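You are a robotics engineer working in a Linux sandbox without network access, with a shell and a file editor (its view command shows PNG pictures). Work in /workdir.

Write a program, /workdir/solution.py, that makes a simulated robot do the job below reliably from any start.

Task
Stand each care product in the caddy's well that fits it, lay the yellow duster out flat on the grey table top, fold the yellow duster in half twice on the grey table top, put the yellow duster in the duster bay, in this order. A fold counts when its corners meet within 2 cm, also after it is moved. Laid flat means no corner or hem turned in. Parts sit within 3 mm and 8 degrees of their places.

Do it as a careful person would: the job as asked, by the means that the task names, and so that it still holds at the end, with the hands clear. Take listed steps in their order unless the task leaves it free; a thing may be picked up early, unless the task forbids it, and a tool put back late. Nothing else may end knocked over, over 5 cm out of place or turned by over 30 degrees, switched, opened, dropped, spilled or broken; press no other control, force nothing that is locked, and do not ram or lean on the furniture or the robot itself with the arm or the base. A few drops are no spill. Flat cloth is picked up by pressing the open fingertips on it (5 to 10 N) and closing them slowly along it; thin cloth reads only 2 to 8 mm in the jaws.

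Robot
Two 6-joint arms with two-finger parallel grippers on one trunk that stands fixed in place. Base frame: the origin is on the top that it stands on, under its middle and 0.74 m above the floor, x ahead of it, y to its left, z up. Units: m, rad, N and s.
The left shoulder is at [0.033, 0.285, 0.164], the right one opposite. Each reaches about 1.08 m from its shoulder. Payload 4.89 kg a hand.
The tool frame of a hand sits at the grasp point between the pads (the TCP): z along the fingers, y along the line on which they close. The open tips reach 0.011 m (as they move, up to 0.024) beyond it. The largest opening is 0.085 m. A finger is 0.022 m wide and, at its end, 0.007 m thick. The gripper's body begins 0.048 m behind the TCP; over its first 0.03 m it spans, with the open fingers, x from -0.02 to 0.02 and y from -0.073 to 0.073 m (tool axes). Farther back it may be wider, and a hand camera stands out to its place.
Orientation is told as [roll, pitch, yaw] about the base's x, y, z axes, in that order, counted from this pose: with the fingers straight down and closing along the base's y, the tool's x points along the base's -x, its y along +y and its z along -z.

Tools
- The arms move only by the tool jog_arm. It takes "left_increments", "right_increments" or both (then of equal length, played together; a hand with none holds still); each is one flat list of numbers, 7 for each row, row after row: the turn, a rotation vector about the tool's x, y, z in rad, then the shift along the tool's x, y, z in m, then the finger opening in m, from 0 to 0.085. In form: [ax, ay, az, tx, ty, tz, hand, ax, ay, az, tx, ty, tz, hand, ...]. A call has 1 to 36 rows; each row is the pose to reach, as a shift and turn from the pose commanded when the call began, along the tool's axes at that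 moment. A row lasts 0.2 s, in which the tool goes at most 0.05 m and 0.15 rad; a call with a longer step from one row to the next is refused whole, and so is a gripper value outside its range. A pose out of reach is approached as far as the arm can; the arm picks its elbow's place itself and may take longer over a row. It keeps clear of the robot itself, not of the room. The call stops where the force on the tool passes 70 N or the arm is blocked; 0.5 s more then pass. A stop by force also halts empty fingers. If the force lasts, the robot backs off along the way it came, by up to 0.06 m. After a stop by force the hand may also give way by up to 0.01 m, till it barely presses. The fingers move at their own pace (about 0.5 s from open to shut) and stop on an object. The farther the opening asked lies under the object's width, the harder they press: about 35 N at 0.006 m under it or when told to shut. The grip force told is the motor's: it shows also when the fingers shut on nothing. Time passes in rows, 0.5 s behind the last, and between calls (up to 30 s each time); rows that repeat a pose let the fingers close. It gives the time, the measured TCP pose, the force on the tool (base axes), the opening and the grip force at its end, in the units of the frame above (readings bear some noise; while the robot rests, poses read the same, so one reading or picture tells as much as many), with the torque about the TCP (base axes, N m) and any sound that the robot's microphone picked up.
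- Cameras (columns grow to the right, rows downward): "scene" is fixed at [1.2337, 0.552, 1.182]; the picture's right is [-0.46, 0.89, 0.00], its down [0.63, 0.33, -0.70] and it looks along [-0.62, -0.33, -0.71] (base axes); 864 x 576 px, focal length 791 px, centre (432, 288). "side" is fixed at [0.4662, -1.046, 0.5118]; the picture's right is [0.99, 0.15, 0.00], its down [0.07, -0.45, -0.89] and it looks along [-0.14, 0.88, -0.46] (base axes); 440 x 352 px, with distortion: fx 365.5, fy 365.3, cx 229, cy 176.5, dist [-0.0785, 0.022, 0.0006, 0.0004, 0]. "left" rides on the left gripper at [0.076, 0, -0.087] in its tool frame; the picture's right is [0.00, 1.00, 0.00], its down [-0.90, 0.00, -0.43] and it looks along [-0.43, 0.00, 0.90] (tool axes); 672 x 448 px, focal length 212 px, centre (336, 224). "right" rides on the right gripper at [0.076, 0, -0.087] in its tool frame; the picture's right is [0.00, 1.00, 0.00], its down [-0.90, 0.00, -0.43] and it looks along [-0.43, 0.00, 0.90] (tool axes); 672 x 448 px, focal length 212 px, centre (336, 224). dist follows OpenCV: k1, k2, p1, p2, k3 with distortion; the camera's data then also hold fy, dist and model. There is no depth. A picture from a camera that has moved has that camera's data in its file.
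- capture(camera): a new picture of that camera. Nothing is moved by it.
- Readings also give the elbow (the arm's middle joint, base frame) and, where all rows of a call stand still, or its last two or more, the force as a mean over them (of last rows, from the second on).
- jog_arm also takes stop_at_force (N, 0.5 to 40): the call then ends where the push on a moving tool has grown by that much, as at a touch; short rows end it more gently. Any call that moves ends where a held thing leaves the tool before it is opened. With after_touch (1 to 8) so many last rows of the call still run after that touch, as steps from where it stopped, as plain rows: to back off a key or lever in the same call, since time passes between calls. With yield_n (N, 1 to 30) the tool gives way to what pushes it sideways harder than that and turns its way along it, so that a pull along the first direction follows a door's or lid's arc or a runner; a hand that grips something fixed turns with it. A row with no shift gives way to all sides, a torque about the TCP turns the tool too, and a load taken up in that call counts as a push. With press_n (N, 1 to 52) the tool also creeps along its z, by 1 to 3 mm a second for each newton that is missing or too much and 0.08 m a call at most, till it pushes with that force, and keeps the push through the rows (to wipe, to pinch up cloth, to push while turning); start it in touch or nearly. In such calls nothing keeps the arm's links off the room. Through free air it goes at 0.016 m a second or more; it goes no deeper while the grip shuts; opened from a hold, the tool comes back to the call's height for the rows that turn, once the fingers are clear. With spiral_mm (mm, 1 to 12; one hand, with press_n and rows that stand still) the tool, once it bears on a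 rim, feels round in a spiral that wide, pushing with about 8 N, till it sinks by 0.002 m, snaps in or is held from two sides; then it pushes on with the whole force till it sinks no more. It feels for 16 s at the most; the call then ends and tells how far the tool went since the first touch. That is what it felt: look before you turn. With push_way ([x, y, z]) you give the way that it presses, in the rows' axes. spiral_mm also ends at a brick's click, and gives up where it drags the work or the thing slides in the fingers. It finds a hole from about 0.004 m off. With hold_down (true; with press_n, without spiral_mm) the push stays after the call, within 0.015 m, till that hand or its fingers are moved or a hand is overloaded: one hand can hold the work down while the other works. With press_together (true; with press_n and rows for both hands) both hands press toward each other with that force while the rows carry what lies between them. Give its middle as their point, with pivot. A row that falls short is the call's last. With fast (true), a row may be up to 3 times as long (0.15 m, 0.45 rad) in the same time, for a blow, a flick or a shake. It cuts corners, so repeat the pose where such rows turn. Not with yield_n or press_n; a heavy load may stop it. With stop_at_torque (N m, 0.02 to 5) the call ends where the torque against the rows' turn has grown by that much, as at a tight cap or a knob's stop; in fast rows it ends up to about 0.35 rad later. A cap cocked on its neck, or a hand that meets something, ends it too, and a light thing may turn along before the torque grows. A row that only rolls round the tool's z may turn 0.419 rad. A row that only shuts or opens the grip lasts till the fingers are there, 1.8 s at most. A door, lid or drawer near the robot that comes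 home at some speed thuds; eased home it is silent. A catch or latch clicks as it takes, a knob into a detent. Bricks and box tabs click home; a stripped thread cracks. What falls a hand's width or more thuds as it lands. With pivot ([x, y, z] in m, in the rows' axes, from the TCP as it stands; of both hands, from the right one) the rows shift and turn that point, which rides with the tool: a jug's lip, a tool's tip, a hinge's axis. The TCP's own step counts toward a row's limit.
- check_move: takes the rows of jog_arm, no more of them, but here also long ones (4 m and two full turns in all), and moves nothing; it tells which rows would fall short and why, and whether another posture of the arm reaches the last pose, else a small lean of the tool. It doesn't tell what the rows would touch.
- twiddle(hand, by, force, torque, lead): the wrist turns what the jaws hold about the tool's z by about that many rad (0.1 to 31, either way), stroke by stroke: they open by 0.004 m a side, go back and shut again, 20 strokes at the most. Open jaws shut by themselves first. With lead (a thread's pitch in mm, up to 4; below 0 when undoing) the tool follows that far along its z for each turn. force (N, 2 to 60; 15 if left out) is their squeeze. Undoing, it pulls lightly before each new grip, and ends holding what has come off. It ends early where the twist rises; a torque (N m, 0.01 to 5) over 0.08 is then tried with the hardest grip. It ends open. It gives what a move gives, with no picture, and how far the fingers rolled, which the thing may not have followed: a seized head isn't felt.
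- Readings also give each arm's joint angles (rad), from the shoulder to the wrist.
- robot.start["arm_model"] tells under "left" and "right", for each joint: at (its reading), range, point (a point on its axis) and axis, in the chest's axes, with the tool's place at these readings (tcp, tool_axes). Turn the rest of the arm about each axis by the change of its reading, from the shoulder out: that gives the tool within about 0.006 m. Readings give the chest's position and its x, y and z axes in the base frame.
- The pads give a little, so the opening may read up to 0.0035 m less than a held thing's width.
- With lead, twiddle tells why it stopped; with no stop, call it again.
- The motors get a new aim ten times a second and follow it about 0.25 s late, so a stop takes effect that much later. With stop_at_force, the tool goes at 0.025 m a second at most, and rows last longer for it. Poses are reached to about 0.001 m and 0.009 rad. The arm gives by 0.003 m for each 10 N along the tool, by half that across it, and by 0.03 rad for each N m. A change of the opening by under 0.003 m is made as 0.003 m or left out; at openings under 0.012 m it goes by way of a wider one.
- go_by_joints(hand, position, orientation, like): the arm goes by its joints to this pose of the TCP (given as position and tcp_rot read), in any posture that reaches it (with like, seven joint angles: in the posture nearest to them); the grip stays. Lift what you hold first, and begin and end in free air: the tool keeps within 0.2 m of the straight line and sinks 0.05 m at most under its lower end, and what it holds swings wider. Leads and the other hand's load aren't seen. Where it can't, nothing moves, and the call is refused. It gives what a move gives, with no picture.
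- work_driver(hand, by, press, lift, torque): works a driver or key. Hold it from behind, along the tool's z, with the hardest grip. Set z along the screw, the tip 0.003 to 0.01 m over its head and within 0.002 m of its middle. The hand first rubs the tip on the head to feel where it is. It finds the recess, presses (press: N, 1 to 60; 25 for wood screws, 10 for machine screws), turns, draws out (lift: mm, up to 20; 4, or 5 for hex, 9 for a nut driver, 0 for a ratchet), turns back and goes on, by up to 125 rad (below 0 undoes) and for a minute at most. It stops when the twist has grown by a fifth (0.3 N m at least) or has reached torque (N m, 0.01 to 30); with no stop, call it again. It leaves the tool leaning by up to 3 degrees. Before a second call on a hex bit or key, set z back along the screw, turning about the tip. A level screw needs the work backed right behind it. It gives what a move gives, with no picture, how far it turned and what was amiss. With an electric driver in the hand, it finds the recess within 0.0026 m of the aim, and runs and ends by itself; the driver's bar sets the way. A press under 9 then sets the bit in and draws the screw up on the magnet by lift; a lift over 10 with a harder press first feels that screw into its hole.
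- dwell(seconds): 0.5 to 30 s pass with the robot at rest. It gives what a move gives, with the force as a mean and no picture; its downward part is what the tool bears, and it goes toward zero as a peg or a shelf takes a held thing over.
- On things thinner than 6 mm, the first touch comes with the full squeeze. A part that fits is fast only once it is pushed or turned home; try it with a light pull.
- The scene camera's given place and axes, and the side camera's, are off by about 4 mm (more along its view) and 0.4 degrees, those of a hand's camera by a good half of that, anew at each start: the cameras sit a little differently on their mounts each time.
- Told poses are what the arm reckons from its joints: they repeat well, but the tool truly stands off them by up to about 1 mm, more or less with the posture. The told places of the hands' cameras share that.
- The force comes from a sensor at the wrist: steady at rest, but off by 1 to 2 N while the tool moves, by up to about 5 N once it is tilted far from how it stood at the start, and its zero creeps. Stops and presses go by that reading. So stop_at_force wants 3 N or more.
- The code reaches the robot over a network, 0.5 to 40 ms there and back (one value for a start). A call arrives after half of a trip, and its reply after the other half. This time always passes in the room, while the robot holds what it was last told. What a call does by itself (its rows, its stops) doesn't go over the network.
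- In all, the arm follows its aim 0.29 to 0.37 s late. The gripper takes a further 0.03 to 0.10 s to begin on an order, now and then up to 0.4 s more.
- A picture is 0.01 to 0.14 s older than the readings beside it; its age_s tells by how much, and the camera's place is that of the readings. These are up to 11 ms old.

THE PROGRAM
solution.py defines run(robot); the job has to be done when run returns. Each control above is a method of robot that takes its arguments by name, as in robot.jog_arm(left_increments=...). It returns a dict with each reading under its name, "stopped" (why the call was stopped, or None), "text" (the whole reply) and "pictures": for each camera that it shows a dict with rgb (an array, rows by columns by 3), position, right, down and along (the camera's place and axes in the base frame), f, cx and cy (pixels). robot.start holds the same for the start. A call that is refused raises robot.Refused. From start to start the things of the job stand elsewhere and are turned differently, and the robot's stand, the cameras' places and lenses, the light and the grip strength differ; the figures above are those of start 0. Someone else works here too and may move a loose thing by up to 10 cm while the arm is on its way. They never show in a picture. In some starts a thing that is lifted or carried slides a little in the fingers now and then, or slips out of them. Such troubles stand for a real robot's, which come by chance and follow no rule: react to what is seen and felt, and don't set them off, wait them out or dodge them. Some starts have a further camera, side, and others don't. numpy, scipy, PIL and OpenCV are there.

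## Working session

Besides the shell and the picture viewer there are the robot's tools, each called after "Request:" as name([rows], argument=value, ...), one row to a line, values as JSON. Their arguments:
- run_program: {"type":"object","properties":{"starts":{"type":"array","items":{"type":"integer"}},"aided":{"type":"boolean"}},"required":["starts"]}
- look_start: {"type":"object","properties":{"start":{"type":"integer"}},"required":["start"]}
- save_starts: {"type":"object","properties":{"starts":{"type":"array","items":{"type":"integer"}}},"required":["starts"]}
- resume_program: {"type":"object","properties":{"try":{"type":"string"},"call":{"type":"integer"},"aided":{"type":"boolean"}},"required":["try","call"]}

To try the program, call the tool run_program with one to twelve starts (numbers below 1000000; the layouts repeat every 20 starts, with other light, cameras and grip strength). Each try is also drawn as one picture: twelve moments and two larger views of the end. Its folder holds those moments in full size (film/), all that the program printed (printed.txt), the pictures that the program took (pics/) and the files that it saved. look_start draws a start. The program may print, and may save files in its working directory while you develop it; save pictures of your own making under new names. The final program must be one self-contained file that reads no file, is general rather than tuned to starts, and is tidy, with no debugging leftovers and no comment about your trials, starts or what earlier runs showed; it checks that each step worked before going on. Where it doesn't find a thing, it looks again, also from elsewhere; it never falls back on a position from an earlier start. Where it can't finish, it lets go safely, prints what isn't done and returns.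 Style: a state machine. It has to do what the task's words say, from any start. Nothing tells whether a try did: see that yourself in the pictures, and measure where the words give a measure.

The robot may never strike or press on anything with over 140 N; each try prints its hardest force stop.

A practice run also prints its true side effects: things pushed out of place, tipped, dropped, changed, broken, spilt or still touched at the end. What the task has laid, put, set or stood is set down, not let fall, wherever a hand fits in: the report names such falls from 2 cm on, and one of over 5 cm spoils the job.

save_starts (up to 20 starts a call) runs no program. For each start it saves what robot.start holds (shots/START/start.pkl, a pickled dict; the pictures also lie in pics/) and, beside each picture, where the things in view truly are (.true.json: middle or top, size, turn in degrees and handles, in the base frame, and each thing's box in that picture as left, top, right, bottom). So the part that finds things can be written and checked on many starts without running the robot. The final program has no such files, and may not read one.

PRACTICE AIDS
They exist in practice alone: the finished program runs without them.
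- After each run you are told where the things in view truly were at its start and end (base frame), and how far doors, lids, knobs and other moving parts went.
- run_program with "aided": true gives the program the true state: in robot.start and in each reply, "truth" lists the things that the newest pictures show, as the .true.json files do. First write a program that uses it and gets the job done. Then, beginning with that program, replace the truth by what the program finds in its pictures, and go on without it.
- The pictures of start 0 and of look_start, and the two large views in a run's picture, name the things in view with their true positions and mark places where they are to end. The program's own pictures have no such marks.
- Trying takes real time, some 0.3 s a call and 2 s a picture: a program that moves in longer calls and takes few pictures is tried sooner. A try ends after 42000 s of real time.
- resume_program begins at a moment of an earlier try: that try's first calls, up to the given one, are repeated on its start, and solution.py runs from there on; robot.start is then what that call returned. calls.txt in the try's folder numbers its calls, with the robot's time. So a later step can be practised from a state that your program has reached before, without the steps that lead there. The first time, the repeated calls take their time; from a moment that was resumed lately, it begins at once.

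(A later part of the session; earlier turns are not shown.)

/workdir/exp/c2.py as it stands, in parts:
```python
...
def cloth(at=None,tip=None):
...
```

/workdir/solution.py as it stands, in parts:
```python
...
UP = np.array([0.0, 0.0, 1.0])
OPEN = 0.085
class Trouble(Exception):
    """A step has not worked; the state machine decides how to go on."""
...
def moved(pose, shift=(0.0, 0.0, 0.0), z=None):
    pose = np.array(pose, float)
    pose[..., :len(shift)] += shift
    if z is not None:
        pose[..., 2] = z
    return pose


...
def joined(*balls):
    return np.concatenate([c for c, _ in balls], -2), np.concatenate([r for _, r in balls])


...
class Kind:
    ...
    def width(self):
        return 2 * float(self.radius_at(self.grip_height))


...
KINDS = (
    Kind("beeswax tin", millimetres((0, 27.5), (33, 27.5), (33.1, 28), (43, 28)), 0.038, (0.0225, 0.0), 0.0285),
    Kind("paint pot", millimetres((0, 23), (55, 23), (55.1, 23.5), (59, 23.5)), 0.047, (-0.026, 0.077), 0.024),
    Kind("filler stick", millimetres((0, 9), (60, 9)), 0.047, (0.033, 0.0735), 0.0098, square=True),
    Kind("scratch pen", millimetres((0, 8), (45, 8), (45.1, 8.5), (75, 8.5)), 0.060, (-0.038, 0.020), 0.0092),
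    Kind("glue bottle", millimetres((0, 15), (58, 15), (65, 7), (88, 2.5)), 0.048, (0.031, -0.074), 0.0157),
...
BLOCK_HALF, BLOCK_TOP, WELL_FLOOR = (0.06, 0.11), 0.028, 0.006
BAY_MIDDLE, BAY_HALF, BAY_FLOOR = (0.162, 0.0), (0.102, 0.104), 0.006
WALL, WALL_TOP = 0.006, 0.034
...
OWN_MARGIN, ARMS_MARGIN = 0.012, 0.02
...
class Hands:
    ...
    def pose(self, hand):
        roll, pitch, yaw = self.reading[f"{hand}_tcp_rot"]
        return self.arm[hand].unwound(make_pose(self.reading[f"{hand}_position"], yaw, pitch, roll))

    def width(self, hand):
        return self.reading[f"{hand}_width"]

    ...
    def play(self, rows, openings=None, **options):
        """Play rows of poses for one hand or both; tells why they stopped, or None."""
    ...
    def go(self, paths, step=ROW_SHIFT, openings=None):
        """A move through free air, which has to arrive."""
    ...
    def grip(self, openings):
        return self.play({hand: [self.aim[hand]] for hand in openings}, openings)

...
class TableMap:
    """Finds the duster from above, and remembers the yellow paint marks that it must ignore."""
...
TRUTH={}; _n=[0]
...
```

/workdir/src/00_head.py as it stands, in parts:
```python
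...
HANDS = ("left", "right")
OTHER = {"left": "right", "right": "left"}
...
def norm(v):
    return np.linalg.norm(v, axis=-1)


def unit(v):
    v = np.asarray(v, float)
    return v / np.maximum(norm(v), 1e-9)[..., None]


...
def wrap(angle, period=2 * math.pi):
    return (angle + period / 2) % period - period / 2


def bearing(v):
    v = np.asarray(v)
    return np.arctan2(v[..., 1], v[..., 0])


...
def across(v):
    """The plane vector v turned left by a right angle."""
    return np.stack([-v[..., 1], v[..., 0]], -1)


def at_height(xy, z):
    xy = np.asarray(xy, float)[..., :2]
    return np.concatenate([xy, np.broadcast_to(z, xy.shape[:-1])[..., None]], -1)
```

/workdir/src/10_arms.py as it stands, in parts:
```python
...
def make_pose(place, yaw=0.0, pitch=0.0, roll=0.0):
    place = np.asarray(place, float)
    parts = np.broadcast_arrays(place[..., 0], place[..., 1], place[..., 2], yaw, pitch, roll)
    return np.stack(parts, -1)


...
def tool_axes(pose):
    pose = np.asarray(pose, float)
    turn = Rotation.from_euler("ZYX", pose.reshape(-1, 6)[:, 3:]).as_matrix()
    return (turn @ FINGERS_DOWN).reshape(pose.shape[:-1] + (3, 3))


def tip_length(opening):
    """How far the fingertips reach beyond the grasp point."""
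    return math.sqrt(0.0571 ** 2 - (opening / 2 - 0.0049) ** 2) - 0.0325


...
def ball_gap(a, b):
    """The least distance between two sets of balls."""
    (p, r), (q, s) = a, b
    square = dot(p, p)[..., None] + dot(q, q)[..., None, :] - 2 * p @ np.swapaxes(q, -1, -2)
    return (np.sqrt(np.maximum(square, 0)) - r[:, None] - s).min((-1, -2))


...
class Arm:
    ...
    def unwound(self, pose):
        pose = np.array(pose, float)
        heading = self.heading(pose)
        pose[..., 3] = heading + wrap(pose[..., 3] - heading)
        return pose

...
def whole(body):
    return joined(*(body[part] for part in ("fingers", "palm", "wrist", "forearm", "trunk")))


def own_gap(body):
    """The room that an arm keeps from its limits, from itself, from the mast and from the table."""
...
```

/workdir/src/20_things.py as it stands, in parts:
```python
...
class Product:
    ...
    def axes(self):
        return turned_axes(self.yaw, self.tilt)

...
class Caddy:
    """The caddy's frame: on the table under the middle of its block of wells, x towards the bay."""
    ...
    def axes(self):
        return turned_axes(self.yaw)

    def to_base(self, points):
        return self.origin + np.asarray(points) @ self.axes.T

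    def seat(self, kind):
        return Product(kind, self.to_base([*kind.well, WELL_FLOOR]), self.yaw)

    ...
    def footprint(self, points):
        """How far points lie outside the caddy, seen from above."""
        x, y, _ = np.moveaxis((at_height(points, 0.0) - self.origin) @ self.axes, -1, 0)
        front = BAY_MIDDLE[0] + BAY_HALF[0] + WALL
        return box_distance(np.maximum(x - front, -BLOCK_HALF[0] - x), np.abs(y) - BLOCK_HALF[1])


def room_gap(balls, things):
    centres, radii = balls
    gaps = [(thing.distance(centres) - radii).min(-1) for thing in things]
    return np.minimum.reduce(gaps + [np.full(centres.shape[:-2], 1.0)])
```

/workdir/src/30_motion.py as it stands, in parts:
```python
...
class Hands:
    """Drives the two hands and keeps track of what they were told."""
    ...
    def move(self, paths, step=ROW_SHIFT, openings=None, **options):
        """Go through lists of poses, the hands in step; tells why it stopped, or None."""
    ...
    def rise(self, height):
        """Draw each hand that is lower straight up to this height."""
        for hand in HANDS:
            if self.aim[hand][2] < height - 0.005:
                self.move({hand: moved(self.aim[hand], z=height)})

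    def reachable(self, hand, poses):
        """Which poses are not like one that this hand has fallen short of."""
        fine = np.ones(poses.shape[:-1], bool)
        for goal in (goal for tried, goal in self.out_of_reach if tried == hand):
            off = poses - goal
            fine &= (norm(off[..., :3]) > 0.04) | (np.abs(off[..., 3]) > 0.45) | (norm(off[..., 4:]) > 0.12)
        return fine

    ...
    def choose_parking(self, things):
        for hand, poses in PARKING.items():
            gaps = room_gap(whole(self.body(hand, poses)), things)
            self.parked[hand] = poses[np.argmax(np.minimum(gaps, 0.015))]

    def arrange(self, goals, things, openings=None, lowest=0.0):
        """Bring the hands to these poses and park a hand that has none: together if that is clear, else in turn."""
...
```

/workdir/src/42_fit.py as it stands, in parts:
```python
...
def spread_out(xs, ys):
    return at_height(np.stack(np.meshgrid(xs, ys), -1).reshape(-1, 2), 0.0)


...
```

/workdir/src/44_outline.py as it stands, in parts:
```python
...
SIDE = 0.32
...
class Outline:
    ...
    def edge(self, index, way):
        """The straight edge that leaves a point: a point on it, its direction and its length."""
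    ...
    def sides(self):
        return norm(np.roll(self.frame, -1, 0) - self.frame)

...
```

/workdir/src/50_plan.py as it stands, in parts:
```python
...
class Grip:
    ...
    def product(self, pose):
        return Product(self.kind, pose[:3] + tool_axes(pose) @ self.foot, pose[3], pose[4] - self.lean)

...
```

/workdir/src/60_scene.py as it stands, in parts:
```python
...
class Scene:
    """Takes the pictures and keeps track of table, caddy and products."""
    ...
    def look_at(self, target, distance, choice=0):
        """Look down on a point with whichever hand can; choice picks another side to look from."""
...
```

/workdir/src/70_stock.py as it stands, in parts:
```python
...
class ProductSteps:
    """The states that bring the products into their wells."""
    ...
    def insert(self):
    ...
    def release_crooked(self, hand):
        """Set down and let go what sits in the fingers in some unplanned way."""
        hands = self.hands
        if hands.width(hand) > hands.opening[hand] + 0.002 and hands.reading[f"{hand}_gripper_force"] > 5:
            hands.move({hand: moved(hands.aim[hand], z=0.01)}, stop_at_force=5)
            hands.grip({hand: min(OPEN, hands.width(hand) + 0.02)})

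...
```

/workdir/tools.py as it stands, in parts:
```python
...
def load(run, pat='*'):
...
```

```bash
cd /workdir; cp src/55_pinch.py old/55_pinch_v2.py; cat > src/55_pinch.py <<'E'
# ---------------------------------------------------------------- planning how to carry cloth

PINCH_FORCE, HOVER, TIP = 7.0, 0.07, tip_length(0.0)
SWEEP, FLAP, INSET = 0.05, 0.005, 0.017
SKIM, LANDED = 0.11, 0.004


@dataclass
class Pinch:
    """Two fingers sweep cloth up along the line `inward` and meet at `place`.

    At a hem the inner finger stands still, elsewhere both move. The hand leans to the
    left of that line by `lean`. The way lists the fingertips' stations as (x, y, z, turn, bow):
    the turn counts from the pinch, and the bow tilts the hand away from the cloth.
    """
    place: np.ndarray
    inward: np.ndarray
    opening: float = SWEEP
    at_hem: bool = True
    lean: float = 0.0
    way: np.ndarray = None

    @classmethod
    def of_hem(cls, point, inward, opening=SWEEP):
        return cls(point + (opening + FLAP) * inward, inward, opening)

    def poses(self, arm, flipped):
        """The hand's poses: above the cloth, on it, closed, and along the way."""
        first = self.place - self.at_hem * self.inward * self.opening / 2
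        stations = np.vstack([[*first, HOVER, 0, 0], [*first, 0, 0, 0], [*self.place, 0, 0, 0], self.way])
        side = 1 if flipped else -1
        turns = bearing(self.inward) + side * math.pi / 2 + stations[:, 3]
        poses = make_pose(stations[:, :3], turns, side * self.lean, -side * stations[:, 4])
        poses[:, 2] += 0.011 * abs(math.sin(self.lean)) + 0.007 * np.abs(np.sin(stations[:, 4]))
        poses[:, :3] -= TIP * tool_axes(poses)[..., 2]
        poses[:, 3] += arm.unwound(poses[0])[3] - poses[0, 3]
        return poses


def turned(v, angle):
    return v * math.cos(angle) + across(v) * math.sin(angle)


def middle_of(pinches):
    return np.mean([pinch.place for pinch in pinches], 0)


def with_way(pinches, stations, stretch=0.0):
    """The pinches, led as one rigid pair whose middle passes these stations."""
    led = []
    for pinch in pinches:
        offset = pinch.place - middle_of(pinches)
        offset = offset + unit(offset) * stretch / 2
        way = [[*(turned(offset, turn) + (x, y)), z, turn, bow] for x, y, z, turn, bow in stations]
        led.append(replace(pinch, way=np.array(way)))
    return led


def laying_way(pinches, turn, heading, end, length, run, bow=0.0):
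    """Stations that lift cloth of this length clear, let its lower hem skim the table, and lay it out."""
    middle, start, top = middle_of(pinches), end - run * heading, length + 0.04
    return [[*middle, min(0.09, length - 0.03), 0, 0],
            [*(middle + start) / 2, max(0.5 * top + 0.09, min(top, 0.2)), turn / 2, 0],
            [*start, top, turn, 0],
            [*start + 0.01 * heading, length + 0.015, turn, 0],
            [*start + SKIM * heading, length - 0.025, turn, 0],
            [*end, LANDED, turn, bow]]


def trailing_way(pinch, heading, end, height, floor):
    """Stations that draw cloth along a curve, so low that most of it lies on what it passes over."""
    reach = norm(end - pinch.place)
    guides = np.array([pinch.place, pinch.place - 0.3 * reach * pinch.inward, end - 0.8 * reach * heading, end])
    share = np.linspace(0, 1, 13)[:, None]
    curve = sum(math.comb(3, k) * share ** k * (1 - share) ** (3 - k) * guide for k, guide in enumerate(guides))
    turns = np.unwrap(bearing(np.vstack([-pinch.inward, curve[2:] - curve[:-2], heading])))
    heights = np.minimum(height, floor + LANDED + 0.8 * norm(curve - end))
    heights[:3] = 0.02, 0.04, height
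    return np.column_stack([curve, heights, turns - turns[0], np.zeros(len(curve))])


def plan_pinches(hands, pinches, things):
    """The (cost, {hand: (pinch, poses)}) that carries out these pinches best, or None."""
    options = {}
    for hand, index, flipped in itertools.product(HANDS, range(len(pinches)), (False, True)):
        poses = pinches[index].poses(hands.arm[hand], flipped)
        passed = np.linspace(poses[:-1], poses[1:], 3, axis=1)[:, 1:]
        body = hands.arm[hand].body(passed, pinches[index].opening)
        balls = whole(body)
        gap = np.minimum(own_gap(body) - OWN_MARGIN, room_gap(balls, things)).min()
        if gap > 0 and hands.reachable(hand, poses).all():
            cost = 0.2 * np.abs(poses[:, 3]).mean() + norm(poses[:, :2] - hands.arm[hand].foot[:2]).mean()
            options[hand, index, flipped] = (cost, gap, balls, poses)
    plans = []
    for keys in itertools.combinations(options, len(pinches)):
        if len({key[0] for key in keys}) == len({key[1] for key in keys}) == len(pinches):
            costs, gaps, balls, poses = zip(*(options[key] for key in keys))
            idle = OTHER[keys[0][0]]
            other = balls[1] if len(keys) > 1 else whole(hands.body(idle, hands.parked[idle]))
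            gap = min(*gaps, ball_gap(balls[0], other).min() - ARMS_MARGIN)
            if gap > 0:
                plan = {key[0]: (pinches[key[1]], way) for key, way in zip(keys, poses)}
                plans.append((sum(costs) + 100 * max(0.015 - gap, 0), plan))
    return min(plans, key=lambda plan: plan[0], default=None)


def best_plan(hands, options, things):
    """The best plan for one of these (cost, pinches), or None."""
    best_cost, best = np.inf, None
    for cost, pinches in sorted(options, key=lambda option: option[0]):
        if cost + 0.45 * len(pinches) + 0.5 > best_cost:
            break
        plan = plan_pinches(hands, pinches, things)
        if plan and cost + plan[0] < best_cost:
            best_cost, best = cost + plan[0], plan[1]
    return best


class Workspace:
    """The free part of the table beside the caddy, and the ways to lay the duster there."""

    def __init__(self, table, caddy):
        self.caddy, self.front = caddy, table[1, 0]
        self.left = min(caddy.to_base((x, -BLOCK_HALF[1], 0))[1] for x in (-0.06, 0.27))
        self.middle = np.array([self.front - 0.225, min(0.0, self.left - 0.22)])

    def hangs(self, pinch):
        """Ways to lift the duster by one point and lay it out lengthwise."""
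        heading = np.array([0.0, -1.0])
        turn = np.clip(wrap(bearing(heading) - bearing(-pinch.inward)), -1.6, 1.6)
        for x, y, share in itertools.product((0.0, 0.04), (0.0, 0.05), (1.0, 0.5, 0.0)):
            end = np.array([self.middle[0] + 0.02 + x, max(self.left - 0.61 - y, -0.46)])
            way = laying_way([pinch], share * turn, heading, end, 0.40, 0.50)
            yield 5 * (x + y) + 1 - share, with_way([pinch], way)

    def spreads(self, pinches, bodies, length):
        """Ways to lift the duster by two points and lay it out; it lies towards one of `bodies` from them."""
        for y, run, sign, body in itertools.product((0, -0.04, 0.03, -0.09, -0.14), (0.36, 0.33, 0.29), (-1, 1), bodies):
            heading = np.array([sign, 0.0])
            turn = wrap(bearing(heading) - bearing(-body))
            if abs(turn) < 2.1:
                end = self.middle + (0, y) + (length - SIDE / 2) * heading
                way = laying_way(pinches, turn, heading, end, length, run)
                yield 8 * abs(y) + 15 * (0.36 - run) + 0.5 * abs(turn), with_way(pinches, way, 0.003)

    def folds(self, ends, headings, bow):
        """Ways to lift the duster by both ends of its middle line and lay it down double."""
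        line = unit(ends[1] - ends[0])
        length = SIDE / 2 - SWEEP / 2
        leans = (0.0, 0.2) if norm(ends[1] - ends[0]) > 0.25 else (0.25, 0.35, 0.45, 0.6)
        shifts = ((0, 0), (0, -0.05), (0.04, 0), (0, -0.1), (0.04, -0.05), (-0.03, 0), (0, 0.04), (0.07, -0.1))
        for lean, sign, heading, shift in itertools.product(leans, (-1, 1), np.array(headings, float), shifts):
            inward, inset = sign * across(line), INSET + (0.008 if lean else 0.0)
            pinches = [Pinch(end + way * inset * line, inward, at_hem=False, lean=way * sign * lean)
                       for end, way in zip(ends, (1, -1))]
            turn = wrap(bearing(heading) - bearing(-inward))
            end = self.middle + shift + (length - SIDE / 4) * heading
            end[1] = min(end[1], self.left - 0.06 + 0.24 * min(heading[1], 0))
            if abs(turn) < 2.1:
                way = laying_way(pinches, turn, heading, end, length, 0.24, bow)
                yield 8 * norm(np.array(shift)) + 2 * lean + 0.5 * abs(turn), with_way(pinches, way, 0.002)

    def stows(self, point, inward):
        """Ways to draw the folded duster into the bay by the middle of an edge."""
        pinch = Pinch.of_hem(point, inward, 0.04)
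        heading = self.caddy.axes[:2, 1]
        end = self.caddy.to_base((*BAY_MIDDLE, 0))[:2] + (SIDE / 4 - pinch.opening - FLAP + 0.006) * heading
        yield 0.0, with_way([pinch], trailing_way(pinch, heading, end, WALL_TOP + 0.025, BAY_FLOOR + 0.003))


E
cat > exp/t_ways.py <<'E'
import glob,pickle,json,numpy as np,time,math
exec(compile(''.join(open(f).read() for f in sorted(glob.glob('/workdir/src/[0-5]*.py'))),'src','exec'),globals())
class R: pass
for k in range(20):
    r=R(); r.start=pickle.load(open(f'/workdir/shots/{k}/start.pkl','rb')); H=Hands(r)
    d=json.load(open(glob.glob(f'/workdir/shots/{k}/**/*scene.true.json',recursive=True)[0])); T={t['name']:t for t in d['things']}
    top=np.array(T['grey table top']['top'][:2]); table=np.array([top-TABLE_SIZE/2,top+TABLE_SIZE/2])
    cad=Caddy(at_height(top+(0.03,0.33),0.),0.); things=[cad]+[cad.seat(q) for q in KINDS]; H.choose_parking(things)
    W=Workspace(table,cad); m=W.middle; out=[]
    def cost(O):
        for c,p in sorted(O,key=lambda o:o[0]):
            if plan_pinches(H,p,things): return '%.1f'%c
        return ' - '
    x,y=np.eye(2)
    for nm,ax,half in (('f1',x,.16),('f1',y,.16),('f2',x,.08),('f2',y,.08)):
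        ends=[m-half*ax,m+half*ax]; s=across(ax)
        out.append(nm+('x' if ax[0] else 'y')+':'+' '.join('/'.join(cost(list(W.folds(ends,[h],b))) for b in (0,.6)) for h in (s,-s)))
    out.append('stow '+' '.join(cost(list(W.stows(m+.08*h,-h))) for h in (y,x,-x)))
    print(k,m.round(2),' | '.join(out),flush=True)
E
time python3 exp/t_ways.py
```

```text
0 [0.38 0.  ] f1x:0.0/0.0 0.0/0.0 | f1y:0.0/0.0 0.0/0.0 | f2x:0.5/0.5 0.5/0.5 | f2y:0.5/0.5 0.5/0.5 | stow 0.0 0.0 0.0Traceback (most recent call last):
  File "/workdir/exp/t_ways.py", line 7, in <module>
    top=np.array(T['grey table top']['top'][:2]); table=np.array([top-TABLE_SIZE/2,top+TABLE_SIZE/2])
                 ~^^^^^^^^^^^^^^^^^^
KeyError: 'grey table top'

real	0m1.104s
user	0m1.215s
sys	0m0.065s
```

```bash
cd /workdir; sed -i "s|d=json.load(open(glob.glob(f'/workdir/shots/{k}/\*\*/\*scene.true.json',recursive=True)\[0\])); T={t\['name'\]:t for t in d\['things'\]}|T={t['name']:t for f in glob.glob(f'/workdir/shots/{k}/**/*.true.json',recursive=True) for t in json.load(open(f))['things']}|" exp/t_ways.py
sed -i "s|    top=np.array(T\['grey table top'\]\['top'\]\[:2\]); table|    top=np.array(T['grey table top']['top'][:2]) if 'grey table top' in T else np.array(T['oak caddy']['centre'][:2])-(.135,.33); table|" exp/t_ways.py; time python3 exp/t_ways.py
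```

```text
0 [0.38 0.  ] f1x:0.0/0.0 0.0/0.0 | f1y:0.0/0.0 0.0/0.0 | f2x:0.5/0.5 0.5/0.5 | f2y:0.5/0.5 0.5/0.5 | stow 0.0 0.0 0.0
1 [ 0.38 -0.05] f1x:0.0/0.0 0.0/0.3 | f1y:0.0/0.3 0.0/0.0 | f2x:0.5/0.5 0.5/0.8 | f2y:0.5/0.5 0.5/0.5 | stow 0.0 0.0 0.0
2 [0.38 0.  ] f1x:0.0/0.0 0.0/0.0 | f1y:0.0/0.0 0.0/0.0 | f2x:0.5/0.5 0.5/0.5 | f2y:0.5/0.5 0.5/0.5 | stow 0.0 0.0 0.0
3 [0.38 0.  ] f1x:0.0/0.0 0.0/0.0 | f1y:0.0/0.0 0.0/0.0 | f2x:0.5/0.5 0.5/0.5 | f2y:0.5/0.5 0.5/0.5 | stow 0.0 0.0 0.0
4 [0.38 0.  ] f1x:0.0/0.0 0.0/0.0 | f1y:0.0/0.0 0.0/0.0 | f2x:0.5/0.5 0.5/0.5 | f2y:0.5/0.5 0.5/0.5 | stow 0.0 0.0 0.0
5 [ 0.38 -0.05] f1x:0.0/0.0 0.0/0.3 | f1y:0.0/0.3 0.0/0.0 | f2x:0.5/0.5 0.5/0.8 | f2y:0.5/0.5 0.5/0.5 | stow 0.0 0.0 0.0
6 [ 0.38 -0.1 ] f1x:0.0/0.0 0.0/ -  | f1y:0.0/ -  0.0/0.0 | f2x:0.5/0.5 0.5/ -  | f2y:0.5/0.8 0.5/0.5 | stow 0.0 0.0 0.0
7 [0.38 0.  ] f1x:0.0/0.0 0.0/0.0 | f1y:0.0/0.0 0.0/0.0 | f2x:0.5/0.5 0.5/0.5 | f2y:0.5/0.5 0.5/0.5 | stow 0.0 0.0 0.0
8 [0.38 0.  ] f1x:0.0/0.0 0.0/0.0 | f1y:0.0/0.0 0.0/0.0 | f2x:0.5/0.5 0.5/0.5 | f2y:0.5/0.5 0.5/0.5 | stow 0.0 0.0 0.0
9 [0.38 0.  ] f1x:0.0/0.0 0.0/0.0 | f1y:0.0/0.0 0.0/0.0 | f2x:0.5/0.5 0.5/0.5 | f2y:0.5/0.5 0.5/0.5 | stow 0.0 0.0 0.0
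10 [0.38 0.  ] f1x:0.0/0.0 0.0/0.0 | f1y:0.0/0.0 0.0/0.0 | f2x:0.5/0.5 0.5/0.5 | f2y:0.5/0.5 0.5/0.5 | stow 0.0 0.0 0.0
11 [ 0.33 -0.05] f1x:0.0/0.0 0.0/ -  | f1y:0.0/ -  0.0/0.0 | f2x:0.5/0.5 0.5/ -  | f2y:0.5/0.5 0.5/0.5 | stow 0.0 0.0 0.0
12 [0.38 0.  ] f1x:0.0/0.0 0.0/0.0 | f1y:0.0/0.0 0.0/0.0 | f2x:0.5/0.5 0.5/0.5 | f2y:0.5/0.5 0.5/0.5 | stow 0.0 0.0 0.0
13 [0.38 0.  ] f1x:0.0/0.0 0.0/0.0 | f1y:0.0/0.0 0.0/0.0 | f2x:0.5/0.5 0.5/0.5 | f2y:0.5/0.5 0.5/0.5 | stow 0.0 0.0 0.0
14 [0.38 0.  ] f1x:0.0/0.0 0.0/0.0 | f1y:0.0/0.0 0.0/0.0 | f2x:0.5/0.5 0.5/0.5 | f2y:0.5/0.5 0.5/0.5 | stow 0.0 0.0 0.0
15 [0.38 0.  ] f1x:0.0/0.0 0.0/0.0 | f1y:0.0/0.0 0.0/0.0 | f2x:0.5/0.5 0.5/0.5 | f2y:0.5/0.5 0.5/0.5 | stow 0.0 0.0 0.0
16 [0.38 0.  ] f1x:0.0/0.0 0.0/0.0 | f1y:0.0/0.0 0.0/0.0 | f2x:0.5/0.5 0.5/0.5 | f2y:0.5/0.5 0.5/0.5 | stow 0.0 0.0 0.0
17 [0.38 0.  ] f1x:0.0/0.0 0.0/0.0 | f1y:0.0/0.0 0.0/0.0 | f2x:0.5/0.5 0.5/0.5 | f2y:0.5/0.5 0.5/0.5 | stow 0.0 0.0 0.0
18 [0.38 0.  ] f1x:0.0/0.0 0.0/0.0 | f1y:0.0/0.0 0.0/0.0 | f2x:0.5/0.5 0.5/0.5 | f2y:0.5/0.5 0.5/0.5 | stow 0.0 0.0 0.0
19 [0.38 0.  ] f1x:0.0/0.0 0.0/0.0 | f1y:0.0/0.0 0.0/0.0 | f2x:0.5/0.5 0.5/0.5 | f2y:0.5/0.5 0.5/0.5 | stow 0.0 0.0 0.0
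real	0m18.203s
user	0m18.145s
sys	0m0.072s
```

```bash
cd /workdir; cat > src/80_duster.py <<'E'
# ---------------------------------------------------------------- the steps for the duster

CLOTH_IN_JAWS, WIDE_SWEEP, FOLD_BOW = 0.0011, 0.06, 0.6
VIEW_DISTANCES = (0.48, 0.40, 0.32)


def corner_likeness(corner):
    return min(corner.lengths.min(), 0.06) + 0.2 * min(corner.lengths.max(), 0.12) - 0.15 * abs(corner.angle - math.pi / 2)


def hem_flaws(outline, a, b):
    """How little the outline from one corner to another looks like a whole, clean hem."""
    along = unit(b.place - a.place)
    beyond = -((outline.points - a.place) @ across(along)).min()
    better, worse = sorted(abs(corner.angle - math.pi / 2) for corner in (a, b))
    bends = np.arccos(np.clip([a.edges[0] @ along, -b.edges[1] @ along], -1, 1))
    return (abs(norm(b.place - a.place) - SIDE) / 0.018 + better / 0.2 + worse / 0.5
            + max(beyond - 0.004, 0) / 0.012 + bends.sum() / 0.35)


class DusterSteps:
    """The states that lay the duster flat, fold it and stow it."""

    def __init__(self, hands, scene):
        self.hands, self.scene, self.map = hands, scene, TableMap()
        self.outline = self.expected = self.plan = None
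        self.tip = self.crease = None
        self.folds, self.stowed = 0, False
        self.moves = []

    @property
    def space(self):
        return Workspace(self.scene.table, self.scene.caddy)

    def find(self):
        """Look down on the duster until all of it is in view."""
        scene = self.scene
        places = [self.space.middle if self.expected is None else self.expected]
        places += [np.array(point) for point in ((0.36, -0.2), (0.36, 0.15), (0.40, 0.42), (0.36, -0.45))]
        distance, best = VIEW_DISTANCES[self.folds], None
        for _ in range(6):
            place = places.pop(0)
            picture = scene.look_at(at_height(np.maximum(place, (0.3, -0.45)), 0.0), distance)
            outline, distance = self.map.outline(picture, scene.caddy), VIEW_DISTANCES[0]
            if outline and outline.cut < 0.01 and norm(outline.middle - place) < 0.1:
                return outline
            if outline and best is None:
                places.insert(0, outline.middle)
            elif outline or not places:
                return outline or best
            best = outline or best
        return best

    def inspect(self):
        """See how the duster lies, and choose what to do with it next."""
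        self.hands.choose_parking(self.scene.things())
        outline = self.outline = self.find()
        if outline is None:
            raise Trouble("the duster was not found")
        self.expected = outline.middle
        if self.folds and not self.folded_well(outline):
            self.folds = 0
        if self.folds == 2:
            self.stowed = self.in_bay(outline)
            return State.FINISH if self.stowed else State.STOW
        if self.folds == 1 or self.lies_flat(outline):
            return State.FOLD
        return self.next_to_unfold(outline)

    def lies_flat(self, outline):
        return (outline.sides.min() > SIDE - 0.015 and outline.area > 0.96 * SIDE ** 2 and outline.dent < 0.008
                and self.scene.caddy.footprint(outline.points).min() > 0.005)

    def folded_well(self, outline):
        """Whether the outline is that of a half or a quarter whose corners meet."""
        wanted = SIDE / 2 * np.array([1, 1, 2, 2] if self.folds == 1 else [1, 1, 1, 1])
        off = np.sort(outline.sides) - wanted
        return -0.025 < off.min() and off.max() < 0.018 and outline.dent < 0.016

    def in_bay(self, outline):
        caddy = self.scene.caddy
        local = (at_height(outline.points, 0.0) - caddy.origin) @ caddy.axes
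        return bool((np.abs(local[:, :2] - BAY_MIDDLE) < BAY_HALF).all())

    def next_to_unfold(self, outline):
        share = outline.area / SIDE ** 2
        last, before = self.moves[-1] if self.moves else (None, 0.0)
        stuck = last is State.SPREAD and share < min(before + 0.03, 0.8)
        if not stuck and self.hems()[0][0] < (4.0 if share < 0.65 else 6.0 if share < 0.8 else 12.0):
            state = State.SPREAD
        elif last is State.HANG and self.tip is not None and norm(outline.points - self.tip).max() > 0.28:
            state = State.KITE
        else:
            state = State.HANG
        self.moves.append((state, share))
        return state

    def hems(self):
        """The pairs of corners as (flaws, first, second), the most hem-like first."""
        pairs = [(hem_flaws(self.outline, a, b), a, b) for a, b in itertools.permutations(self.outline.corners, 2)]
        return sorted(pairs, key=lambda pair: pair[0]) + [(np.inf, None, None)]

    def hang(self):
        """Lift the duster by one corner and lay it out lengthwise, which brings out a second corner."""
        corners = sorted(self.outline.corners, key=lambda corner: -corner_likeness(corner))
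        tries = sum(state is State.HANG for state, _ in self.moves)
        pinches = [Pinch.of_hem(corner.place, corner.inward, WIDE_SWEEP) for corner in corners]
        pinches += [Pinch.of_hem(point, self.outline.inward(point), WIDE_SWEEP) for point in self.outline.points[::60]]
        skipped = int(tries > 2 and tries % 2 == 1)
        self.tip = None
        self.carry([(cost + 3 * rank, ways) for rank, pinch in enumerate(pinches[skipped:])
                    for cost, ways in self.space.hangs(pinch)])
        self.tip = self.release()
        self.expected = self.tip + (0, 0.15)
        return State.INSPECT

    def kite(self):
        """Lift the duster by the corner that it hung from and by a point one hem's length from there."""
        outline = self.outline
        first = outline.points[np.argmin(norm(outline.points - self.tip - 0.03 * unit(self.tip - outline.middle)))]
        axis, reach = unit(outline.middle - first), norm(outline.points - first)
        aside = np.abs((outline.points - first) @ across(axis))
        second = outline.points[np.argmax(np.where(reach > min(0.29, reach.max() - 0.03), aside, -1))]
        pinches = [Pinch.of_hem(point, outline.inward(point), WIDE_SWEEP) for point in (first, second)]
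        body = across(unit(second - first))
        self.carry(list(self.space.spreads(pinches, (body, -body), SIDE - SWEEP)))
        self.expected = (self.space.middle[0], self.release()[1])
        return State.INSPECT

    def corner_pinch(self, corner, along, body):
        if corner.angle < 1.2:
            return Pinch.of_hem(corner.place, corner.inward)
        point = corner.place + INSET * along
        line = point + np.arange(-0.01, 0.04, 0.001)[:, None] * body
        return Pinch.of_hem(line[np.argmax(self.outline.distance(line) < 0)], body)

    def spread(self):
        """Lift the duster by both ends of a hem and lay it out."""
        options = []
        for flaws, a, b in self.hems()[:-1][:3]:
            along = unit(b.place - a.place)
            body = across(along)
            pinches = [self.corner_pinch(a, along, body), self.corner_pinch(b, -along, body)]
            options += [(cost + flaws, ways) for cost, ways in self.space.spreads(pinches, [body], SIDE - SWEEP - FLAP)]
        self.carry(options)
        self.expected = (self.space.middle[0], self.release()[1])
        return State.INSPECT

    def fold(self):
        """Lift the duster by its middle line, so that the corners hang together, and lay it down double."""
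        frame, options = self.outline.frame, []
        middles = (frame + np.roll(frame, -1, 0)) / 2
        headings = [((1, 0), 0), ((0, 1), 1), ((-1, 0), 1.5)] if self.folds == 0 else [((0, 1), 0), ((1, 0), 1.5)]
        for side in range(2):
            if self.outline.sides[side] > 0.75 * SIDE:
                for (heading, extra), bow in itertools.product(headings, (FOLD_BOW, FOLD_BOW / 2)):
                    ways = self.space.folds(middles[side::2], [heading], bow)
                    options += [(cost + extra + 2 * (FOLD_BOW - bow), pinches) for cost, pinches in ways]
        self.carry(options)
        pinch = next(iter(self.plan.values()))[0]
        self.crease = -turned(pinch.inward, pinch.way[-1, 3])
        self.expected = self.release() - 0.05 * self.crease
        self.folds += 1
        return State.INSPECT

    def stow(self):
        """Draw the duster into the bay by the middle of its second fold."""
        frame = self.outline.frame
        ends = np.array([frame, np.roll(frame, -1, 0)])
        inwards = across(unit(ends[1] - ends[0]))
        side = np.argmin(inwards @ self.crease)
        self.carry(list(self.space.stows(ends[:, side].mean(0), inwards[side])))
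        self.crease = self.scene.caddy.axes[:2, 1]
        self.expected = self.release() - 0.03 * self.crease
        return State.INSPECT

    def carry(self, options):
        """Pinch up the duster and take it along the way of the best of these options."""
        hands, things = self.hands, self.scene.things()
        plan = best_plan(hands, options, things)
        if not plan:
            raise Trouble("the duster cannot be reached")
        hands.arrange({hand: poses[0] for hand, (_, poses) in plan.items()}, things,
                      {hand: pinch.opening for hand, (pinch, _) in plan.items()})
        hand, (pinch, _) = next(iter(plan.items()))
        if not self.still_there(self.scene.see(hand), pinch.place):
            raise Trouble("the duster has been moved")
        self.plan = plan
        self.sweep()
        if not all(map(self.holds, plan)):
            raise Trouble("the duster was not pinched")
        hands.go({hand: poses[3:6] for hand, (_, poses) in plan.items()}, 0.04)
        if not any(map(self.holds, plan)):
            raise Trouble("the duster has slipped")
        self.lay()

    def lay(self):
        self.hands.go({hand: poses[6:] for hand, (_, poses) in self.plan.items()}, 0.028)

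    def still_there(self, picture, place):
        """Whether the cloth around a place still lies as its outline says."""
        points = place + spread_out(*2 * [np.arange(-0.09, 0.091, 0.01)])[:, :2]
        yellow, seen = self.map.yellow(picture, self.scene.caddy, points)
        outside = self.outline.distance(points)
        clear = seen & (np.abs(outside) > 0.008)
        return (yellow != (outside < 0))[clear].sum() <= 0.2 * clear.sum()

    def holds(self, hand):
        return self.hands.width(hand) > CLOTH_IN_JAWS

    def sweep(self):
        """Press the open fingertips on the cloth and close them slowly along it."""
        hands = self.hands
        shares = np.clip(np.arange(-1, 10) / 8, 0, 1)
        rows, openings = {}, {}
        for hand, (pinch, poses) in self.plan.items():
            openings[hand] = pinch.opening * (1 - shares)
            rows[hand] = poses[1] + shares[:, None] * (poses[2] - poses[1])
            short = TIP - np.array([tip_length(opening) for opening in openings[hand]])
            rows[hand][:, :3] += short[:, None] * tool_axes(poses[1])[:, 2] + 0.003 * UP
        hands.go({hand: rows[hand][0] for hand in rows})
        hands.play(rows, openings, press_n=PINCH_FORCE)

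    def release(self):
        """Open the fingers so that the gathered cloth can lie down, and draw them up; gives where they were."""
        hands, plan = self.hands, self.plan
        shares = np.array([0.25, 0.5, 0.75, 1.0, 1.0])
        rows, openings, away = {}, {}, {}
        for hand, (pinch, _) in plan.items():
            outward = -turned(pinch.inward, pinch.way[-1, 3])
            openings[hand] = shares * (pinch.opening if pinch.at_hem else 0.02)
            rows[hand] = np.array([moved(hands.aim[hand], pinch.at_hem * opening / 2 * outward) for opening in openings[hand]])
            away[hand] = moved(rows[hand][-1], -0.08 * tool_axes(rows[hand][-1])[:, 2])
        place = np.mean([hands.aim[hand][:2] for hand in plan], 0)
        hands.play(rows, openings)
        self.plan = None
        hands.go(away, 0.03)
        return place

    def recover(self):
        """After trouble: set down cloth that is still held, let go and rise."""
        hands = self.hands
        if self.plan:
            held = [hand for hand in self.plan if self.holds(hand) and hands.aim[hand][2] > TIP + 0.02]
            if held:
                hands.move({hand: moved(hands.aim[hand], z=TIP + WALL_TOP + 0.005) for hand in held})
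            hands.grip({hand: pinch.opening for hand, (pinch, _) in self.plan.items()})
        self.plan = None
        hands.rise(0.14)
        return State.INSPECT


E
cat > src/90_job.py <<'E'
# ---------------------------------------------------------------- the job


class State(Enum):
    SURVEY = auto()
    SEARCH = auto()
    CHOOSE = auto()
    PICK = auto()
    CARRY = auto()
    INSERT = auto()
    SET_DOWN = auto()
    CHECK_WELLS = auto()
    RECOVER_PRODUCT = auto()
    INSPECT = auto()
    HANG = auto()
    KITE = auto()
    SPREAD = auto()
    FOLD = auto()
    STOW = auto()
    RECOVER_DUSTER = auto()
    FINISH = auto()


class Job:
    """Runs the states; each one checks its own step and names the next."""

    VISITS = {State.SURVEY: 3, State.INSPECT: 45, State.RECOVER_PRODUCT: 25, State.RECOVER_DUSTER: 20}

    def __init__(self, robot):
        self.hands = Hands(robot)
        self.scene = Scene(self.hands)
        products = self.products = ProductSteps(self.hands, self.scene)
        duster = self.duster = DusterSteps(self.hands, self.scene)
        self.product_steps = {
            State.SURVEY: products.survey, State.SEARCH: products.search, State.CHOOSE: products.choose,
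            State.PICK: products.pick, State.CARRY: products.carry, State.INSERT: products.insert,
            State.SET_DOWN: products.set_down, State.CHECK_WELLS: products.check_wells,
            State.RECOVER_PRODUCT: products.recover}
        self.duster_steps = {
            State.INSPECT: duster.inspect, State.HANG: duster.hang, State.KITE: duster.kite,
            State.SPREAD: duster.spread, State.FOLD: duster.fold, State.STOW: duster.stow,
            State.RECOVER_DUSTER: duster.recover}

    def step(self, state):
        try:
            return {**self.product_steps, **self.duster_steps}[state]()
        except Trouble as trouble:
            print(f"{state.name.lower()}: {trouble}")
            return State.RECOVER_PRODUCT if state in self.product_steps else State.RECOVER_DUSTER

    def run(self):
        state, visits = State.SURVEY, Counter()
        while state is not State.FINISH and visits[state] < self.VISITS.get(state, 80):
            visits[state] += 1
            state = self.step(state)
        self.finish()

    def finish(self):
        """Leave the hands empty and clear, and say what is not done."""
        hands, scene = self.hands, self.scene
        try:
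            if self.products.grip:
                self.products.release_crooked(self.products.transfer.hand)
                hands.load = dict.fromkeys(HANDS)
            self.duster.recover()
            hands.arrange({}, scene.things())
        except Trouble as trouble:
            print(f"finish: {trouble}")
        undone = [f"the {kind.name} is not in its well" for kind in KINDS if kind not in scene.seated]
        if not self.duster.stowed:
            undone.append("the duster is not " + ("in its bay" if self.duster.folds == 2 else "folded and in its bay"))
        print("Not done: " + "; ".join(undone) if undone else "Done.")


def run(robot):
    Job(robot).run()
E
cat > exp/dev.py <<'E'


# ======== development wrapper
import pickle, os, re, traceback
LOGF=open('log.txt','a'); TRUTH={}; D=dict(n=0,state='start',tag='',t=0.0,calls=0)
START=int((re.findall(r'start(\d+)',os.getcwd()) or [0])[-1])
def fmt(x):
    if isinstance(x,(np.ndarray,float,np.floating)): return str(np.round(x,4).tolist())
    if isinstance(x,Product): return '%s@%s y%.2f t%.2f'%(x.kind.name,fmt(x.origin),x.yaw,x.tilt)
    if isinstance(x,Kind): return x.name
    if isinstance(x,(list,tuple)): return '['+', '.join(map(fmt,x))+']'
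    return str(x)
def log(*a): LOGF.write('[%.1f c%d] '%(D['t'],D['calls'])+' '.join(map(fmt,a))+'\n'); LOGF.flush()
def print(*a): log('PRINT',*a); __import__('builtins').print(*a)
NAMES={'beeswax tin':'beeswax tin','paint pot':'touch-up paint pot','filler stick':'wax filler stick','scratch pen':'scratch pen','glue bottle':'glue bottle','oil bottle':'oak oil bottle','wax brush':'wax brush'}
_call=Hands.call
def call(H,name,**a):
    r=_call(H,name,**a); D['t']=H.reading['time']; D['calls']+=1
    for t in r.get('truth') or []: TRUTH[t['name']]=t
    if name=='capture':
        cam=a['camera']; p=dict(r['pictures'][cam]); D['n']+=1; tag=(D['state']+('_'+D['tag'] if D['tag'] else '')).replace(' ','_')
        arms=joined(*(whole(H.arm[h].body(H.pose(h),min(max(H.width(h),0),OPEN))) for h in HANDS))
        p.update(cam=cam,tag=tag,truth=dict(TRUTH),poses={h:H.pose(h) for h in HANDS},widths={h:H.width(h) for h in HANDS},time=D['t'],arms=arms,mount=JOB.scene.mounts.get(cam),marks=None)
        p['png']=cv2.imencode('.png',p.pop('rgb')[:,:,::-1])[1]
        pickle.dump(p,open('cap_%03d_%s.pkl'%(D['n'],tag),'wb')); log('  cap',D['n'],cam,tag)
    elif name=='jog_arm':
        hs=[h for h in HANDS if h+'_increments' in a]; o={k:v for k,v in a.items() if 'increments' not in k}
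        log('  jog',len(a[hs[0]+'_increments'])//7,o or '',r['stopped'] or '',*[x for h in hs for x in (h[0],H.pose(h),'w',float(H.width(h)),'F',np.round(H.reading[h+'_wrist_force'],1))])
    return r
Hands.call=call
def snap(cam,tag):
    D['tag']=tag; JOB.hands.call('capture',camera=cam); D['tag']=''
def traced_fn(owner,name,show):
    f=getattr(owner,name) if owner else globals()[name]
    def g(*a,**k):
        t=time.process_time(); r=f(*a,**k); s=show(r,*a)
        if s is not None: log(' ',name,'%.1fs'%(time.process_time()-t),*s)
        return r
    setattr(owner,name,g) if owner else globals().__setitem__(name,g)
def truth_of(kind):
    t=TRUTH.get(NAMES[kind.name]); return t and (t['centre'],t['foot_top_z'],t['tilt'])
traced_fn(Scene,'note',lambda r,s,p:(p,'true',truth_of(p.kind)))
traced_fn(Scene,'forget',lambda r,s,k:None)
traced_fn(Scene,'find',lambda r,s,*a:(a[1:],'missing',s.missing))
traced_fn(Scene,'refit_caddy',lambda r,s,*a:(r,s.caddy.origin,s.caddy.yaw))
traced_fn(None,'calibrate',lambda r,*a:(r[0].origin,r[1]*1000,r[2]))
traced_fn(None,'find_table',lambda r,*a:(r,))
traced_fn(None,'fit_held',lambda r,*a:(r[0],r[1],'true',truth_of(r[1].kind)))
traced_fn(None,'plan_transfer',lambda r,*a:(a[1].kind,r and (r.cost,r.hand,r.lean,r.pick,r.place)))
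traced_fn(ProductSteps,'locate',lambda r,s,p,*a:(p,'->',r))
traced_fn(Scene,'review',lambda r,s,*a:('missing',s.missing) if s.missing else None)
traced_fn(None,'best_plan',lambda r,*a:(r and [(h,p.place,p.inward,p.lean,q[2],q[-1]) for h,(p,q) in r.items()],))
traced_fn(DusterSteps,'still_there',lambda r,*a:None if r else (r,))
def show_outline(o,*a):
    d=TRUTH.get('yellow duster',{})
    if not o: return (None,)
    c=np.array(d.get('own_corners',np.zeros((4,3))))
    return ('area %.3f cut %.2f'%(o.area/SIDE**2,o.cut),'sides',(o.sides*1000).round(),'dent',round(o.dent*1000),'corners',[(k.place.round(3),round(math.degrees(k.angle))) for k in o.corners],'TRUE',d.get('lies_open'),d.get('top_z'),c,'pairs',(np.sort(norm(c[:,None]-c)[np.triu_indices(4,1)])*1000).round())
traced_fn(DusterSteps,'find',show_outline)
traced_fn(DusterSteps,'next_to_unfold',lambda r,s,*a:(r.name,[float(h[0]) for h in s.hems()[:3]]))
_step=Job.step
def step(job,state):
    D['state']=state.name.lower(); log('STATE',state.name)
    try: return _step(job,state)
    except Exception:
        log('CRASH',traceback.format_exc()); D['crashes']=D.get('crashes',0)+1
        if D['crashes']>3: return State.FINISH
        return State.RECOVER_PRODUCT if state in job.product_steps else State.RECOVER_DUSTER
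Job.step=step
_lay=DusterSteps.lay; _release=DusterSteps.release
def lay(s):
    snap('scene','hanging'); _lay(s)
    for h in s.plan: snap(h,'laid')
def release(s):
    hs=list(s.plan); r=_release(s)
    for h in hs: snap(h,'up')
    return r
DusterSteps.lay=lay; DusterSteps.release=release
def run(robot):
    global JOB
    for t in robot.start.get('truth') or []: TRUTH[t['name']]=t
    JOB=Job(robot); JOB.run(); D['state']='end'; snap('scene','')
E
cat > exp/v8.py <<'E'
# variants of the release after a spread, and of the folds
VARS='ABCDEF'; X=dict(k=0,var=None)
_unfold=DusterSteps.next_to_unfold; _spread=DusterSteps.spread; _cp=DusterSteps.corner_pinch; _flat=DusterSteps.lies_flat
FOLD_BOW=(0.6,0.01,0.9)[START%3]
def lies_flat(s,o):
    f=_flat(s,o); log('FLAT?',f,'after',X['var'])
    if len(s.moves)>=13 and o.area<.9*SIDE**2: Job.VISITS[State.INSPECT]=0
    return (X['k']>=5 and f) or (X['k']>=7 and o.area>.93*SIDE**2)
def spread(s):
    global LANDED,FLAP
    good=s.outline.area>.7*SIDE**2
    v=X['var']=VARS[(X['k']+START)%6] if good else 'B'; X['k']+=good; log('VARIANT',v,good)
    LANDED,FLAP={'A':(.002,.005),'B':(.008,.005),'C':(.018,.005),'D':(.004,.010),'E':(.016,.012),'F':(.008,.005)}[v]
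    X['on']=v
    try: return _spread(s)
    finally: LANDED,FLAP=.004,.005; X['on']=None
def corner_pinch(s,k,along,body):
    return Pinch.of_hem(k.place,k.inward) if X.get('on')=='F' else _cp(s,k,along,body)
def release2(s):
    H=s.hands; v=X.get('on')
    if v not in ('D','E'): return release(s)
    out={h:-turned(p.inward,p.way[-1,3]) for h,(p,_) in s.plan.items()}; place=np.mean([H.aim[h][:2] for h in out],0)
    if v=='E':
        H.go({h:moved(H.aim[h],(*(-.016*out[h]),-.013)) for h in out},.01)
        H.play({h:np.array([moved(H.aim[h],f*.022*out[h]) for f in (0,0,.25,.5,.75,1)]) for h in out},press_n=3)
    f=np.clip(np.arange(-1,8)/6,0,1); w=.052
    H.play({h:np.array([moved(H.aim[h],(*(x*w/2*out[h]),tip_length(x*w)-TIP)) for x in f]) for h in out},{h:f*w for h in out},press_n=3)
    s.plan=None; H.go({h:moved(H.aim[h],(0,0,.08)) for h in out},.03)
    for h in out: snap(h,'up')
    return place
_fw=DusterSteps.folded_well
def folded_well(s,o): log('FOLDED?',s.folds,_fw(s,o)); return True
_stow=DusterSteps.stow
def stow(s):
    X['stows']=X.get('stows',0)+1
    return _stow(s) if X['stows']<3 else State.FINISH
DusterSteps.lies_flat=lies_flat; DusterSteps.spread=spread; DusterSteps.corner_pinch=corner_pinch; DusterSteps.release=release2; DusterSteps.folded_well=folded_well; DusterSteps.stow=stow
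E
cat > build.sh <<'E'
#!/bin/bash
cat src/[0-9]*.py "$@" > solution.py; python3 -m py_compile solution.py
E
./build.sh exp/dev.py exp/v8.py; python3 -m pyflakes solution.py 2>&1 | head; wc solution.py
```

```text
python3.13: No module named pyflakes
  2301  12316 109555 solution.py
```

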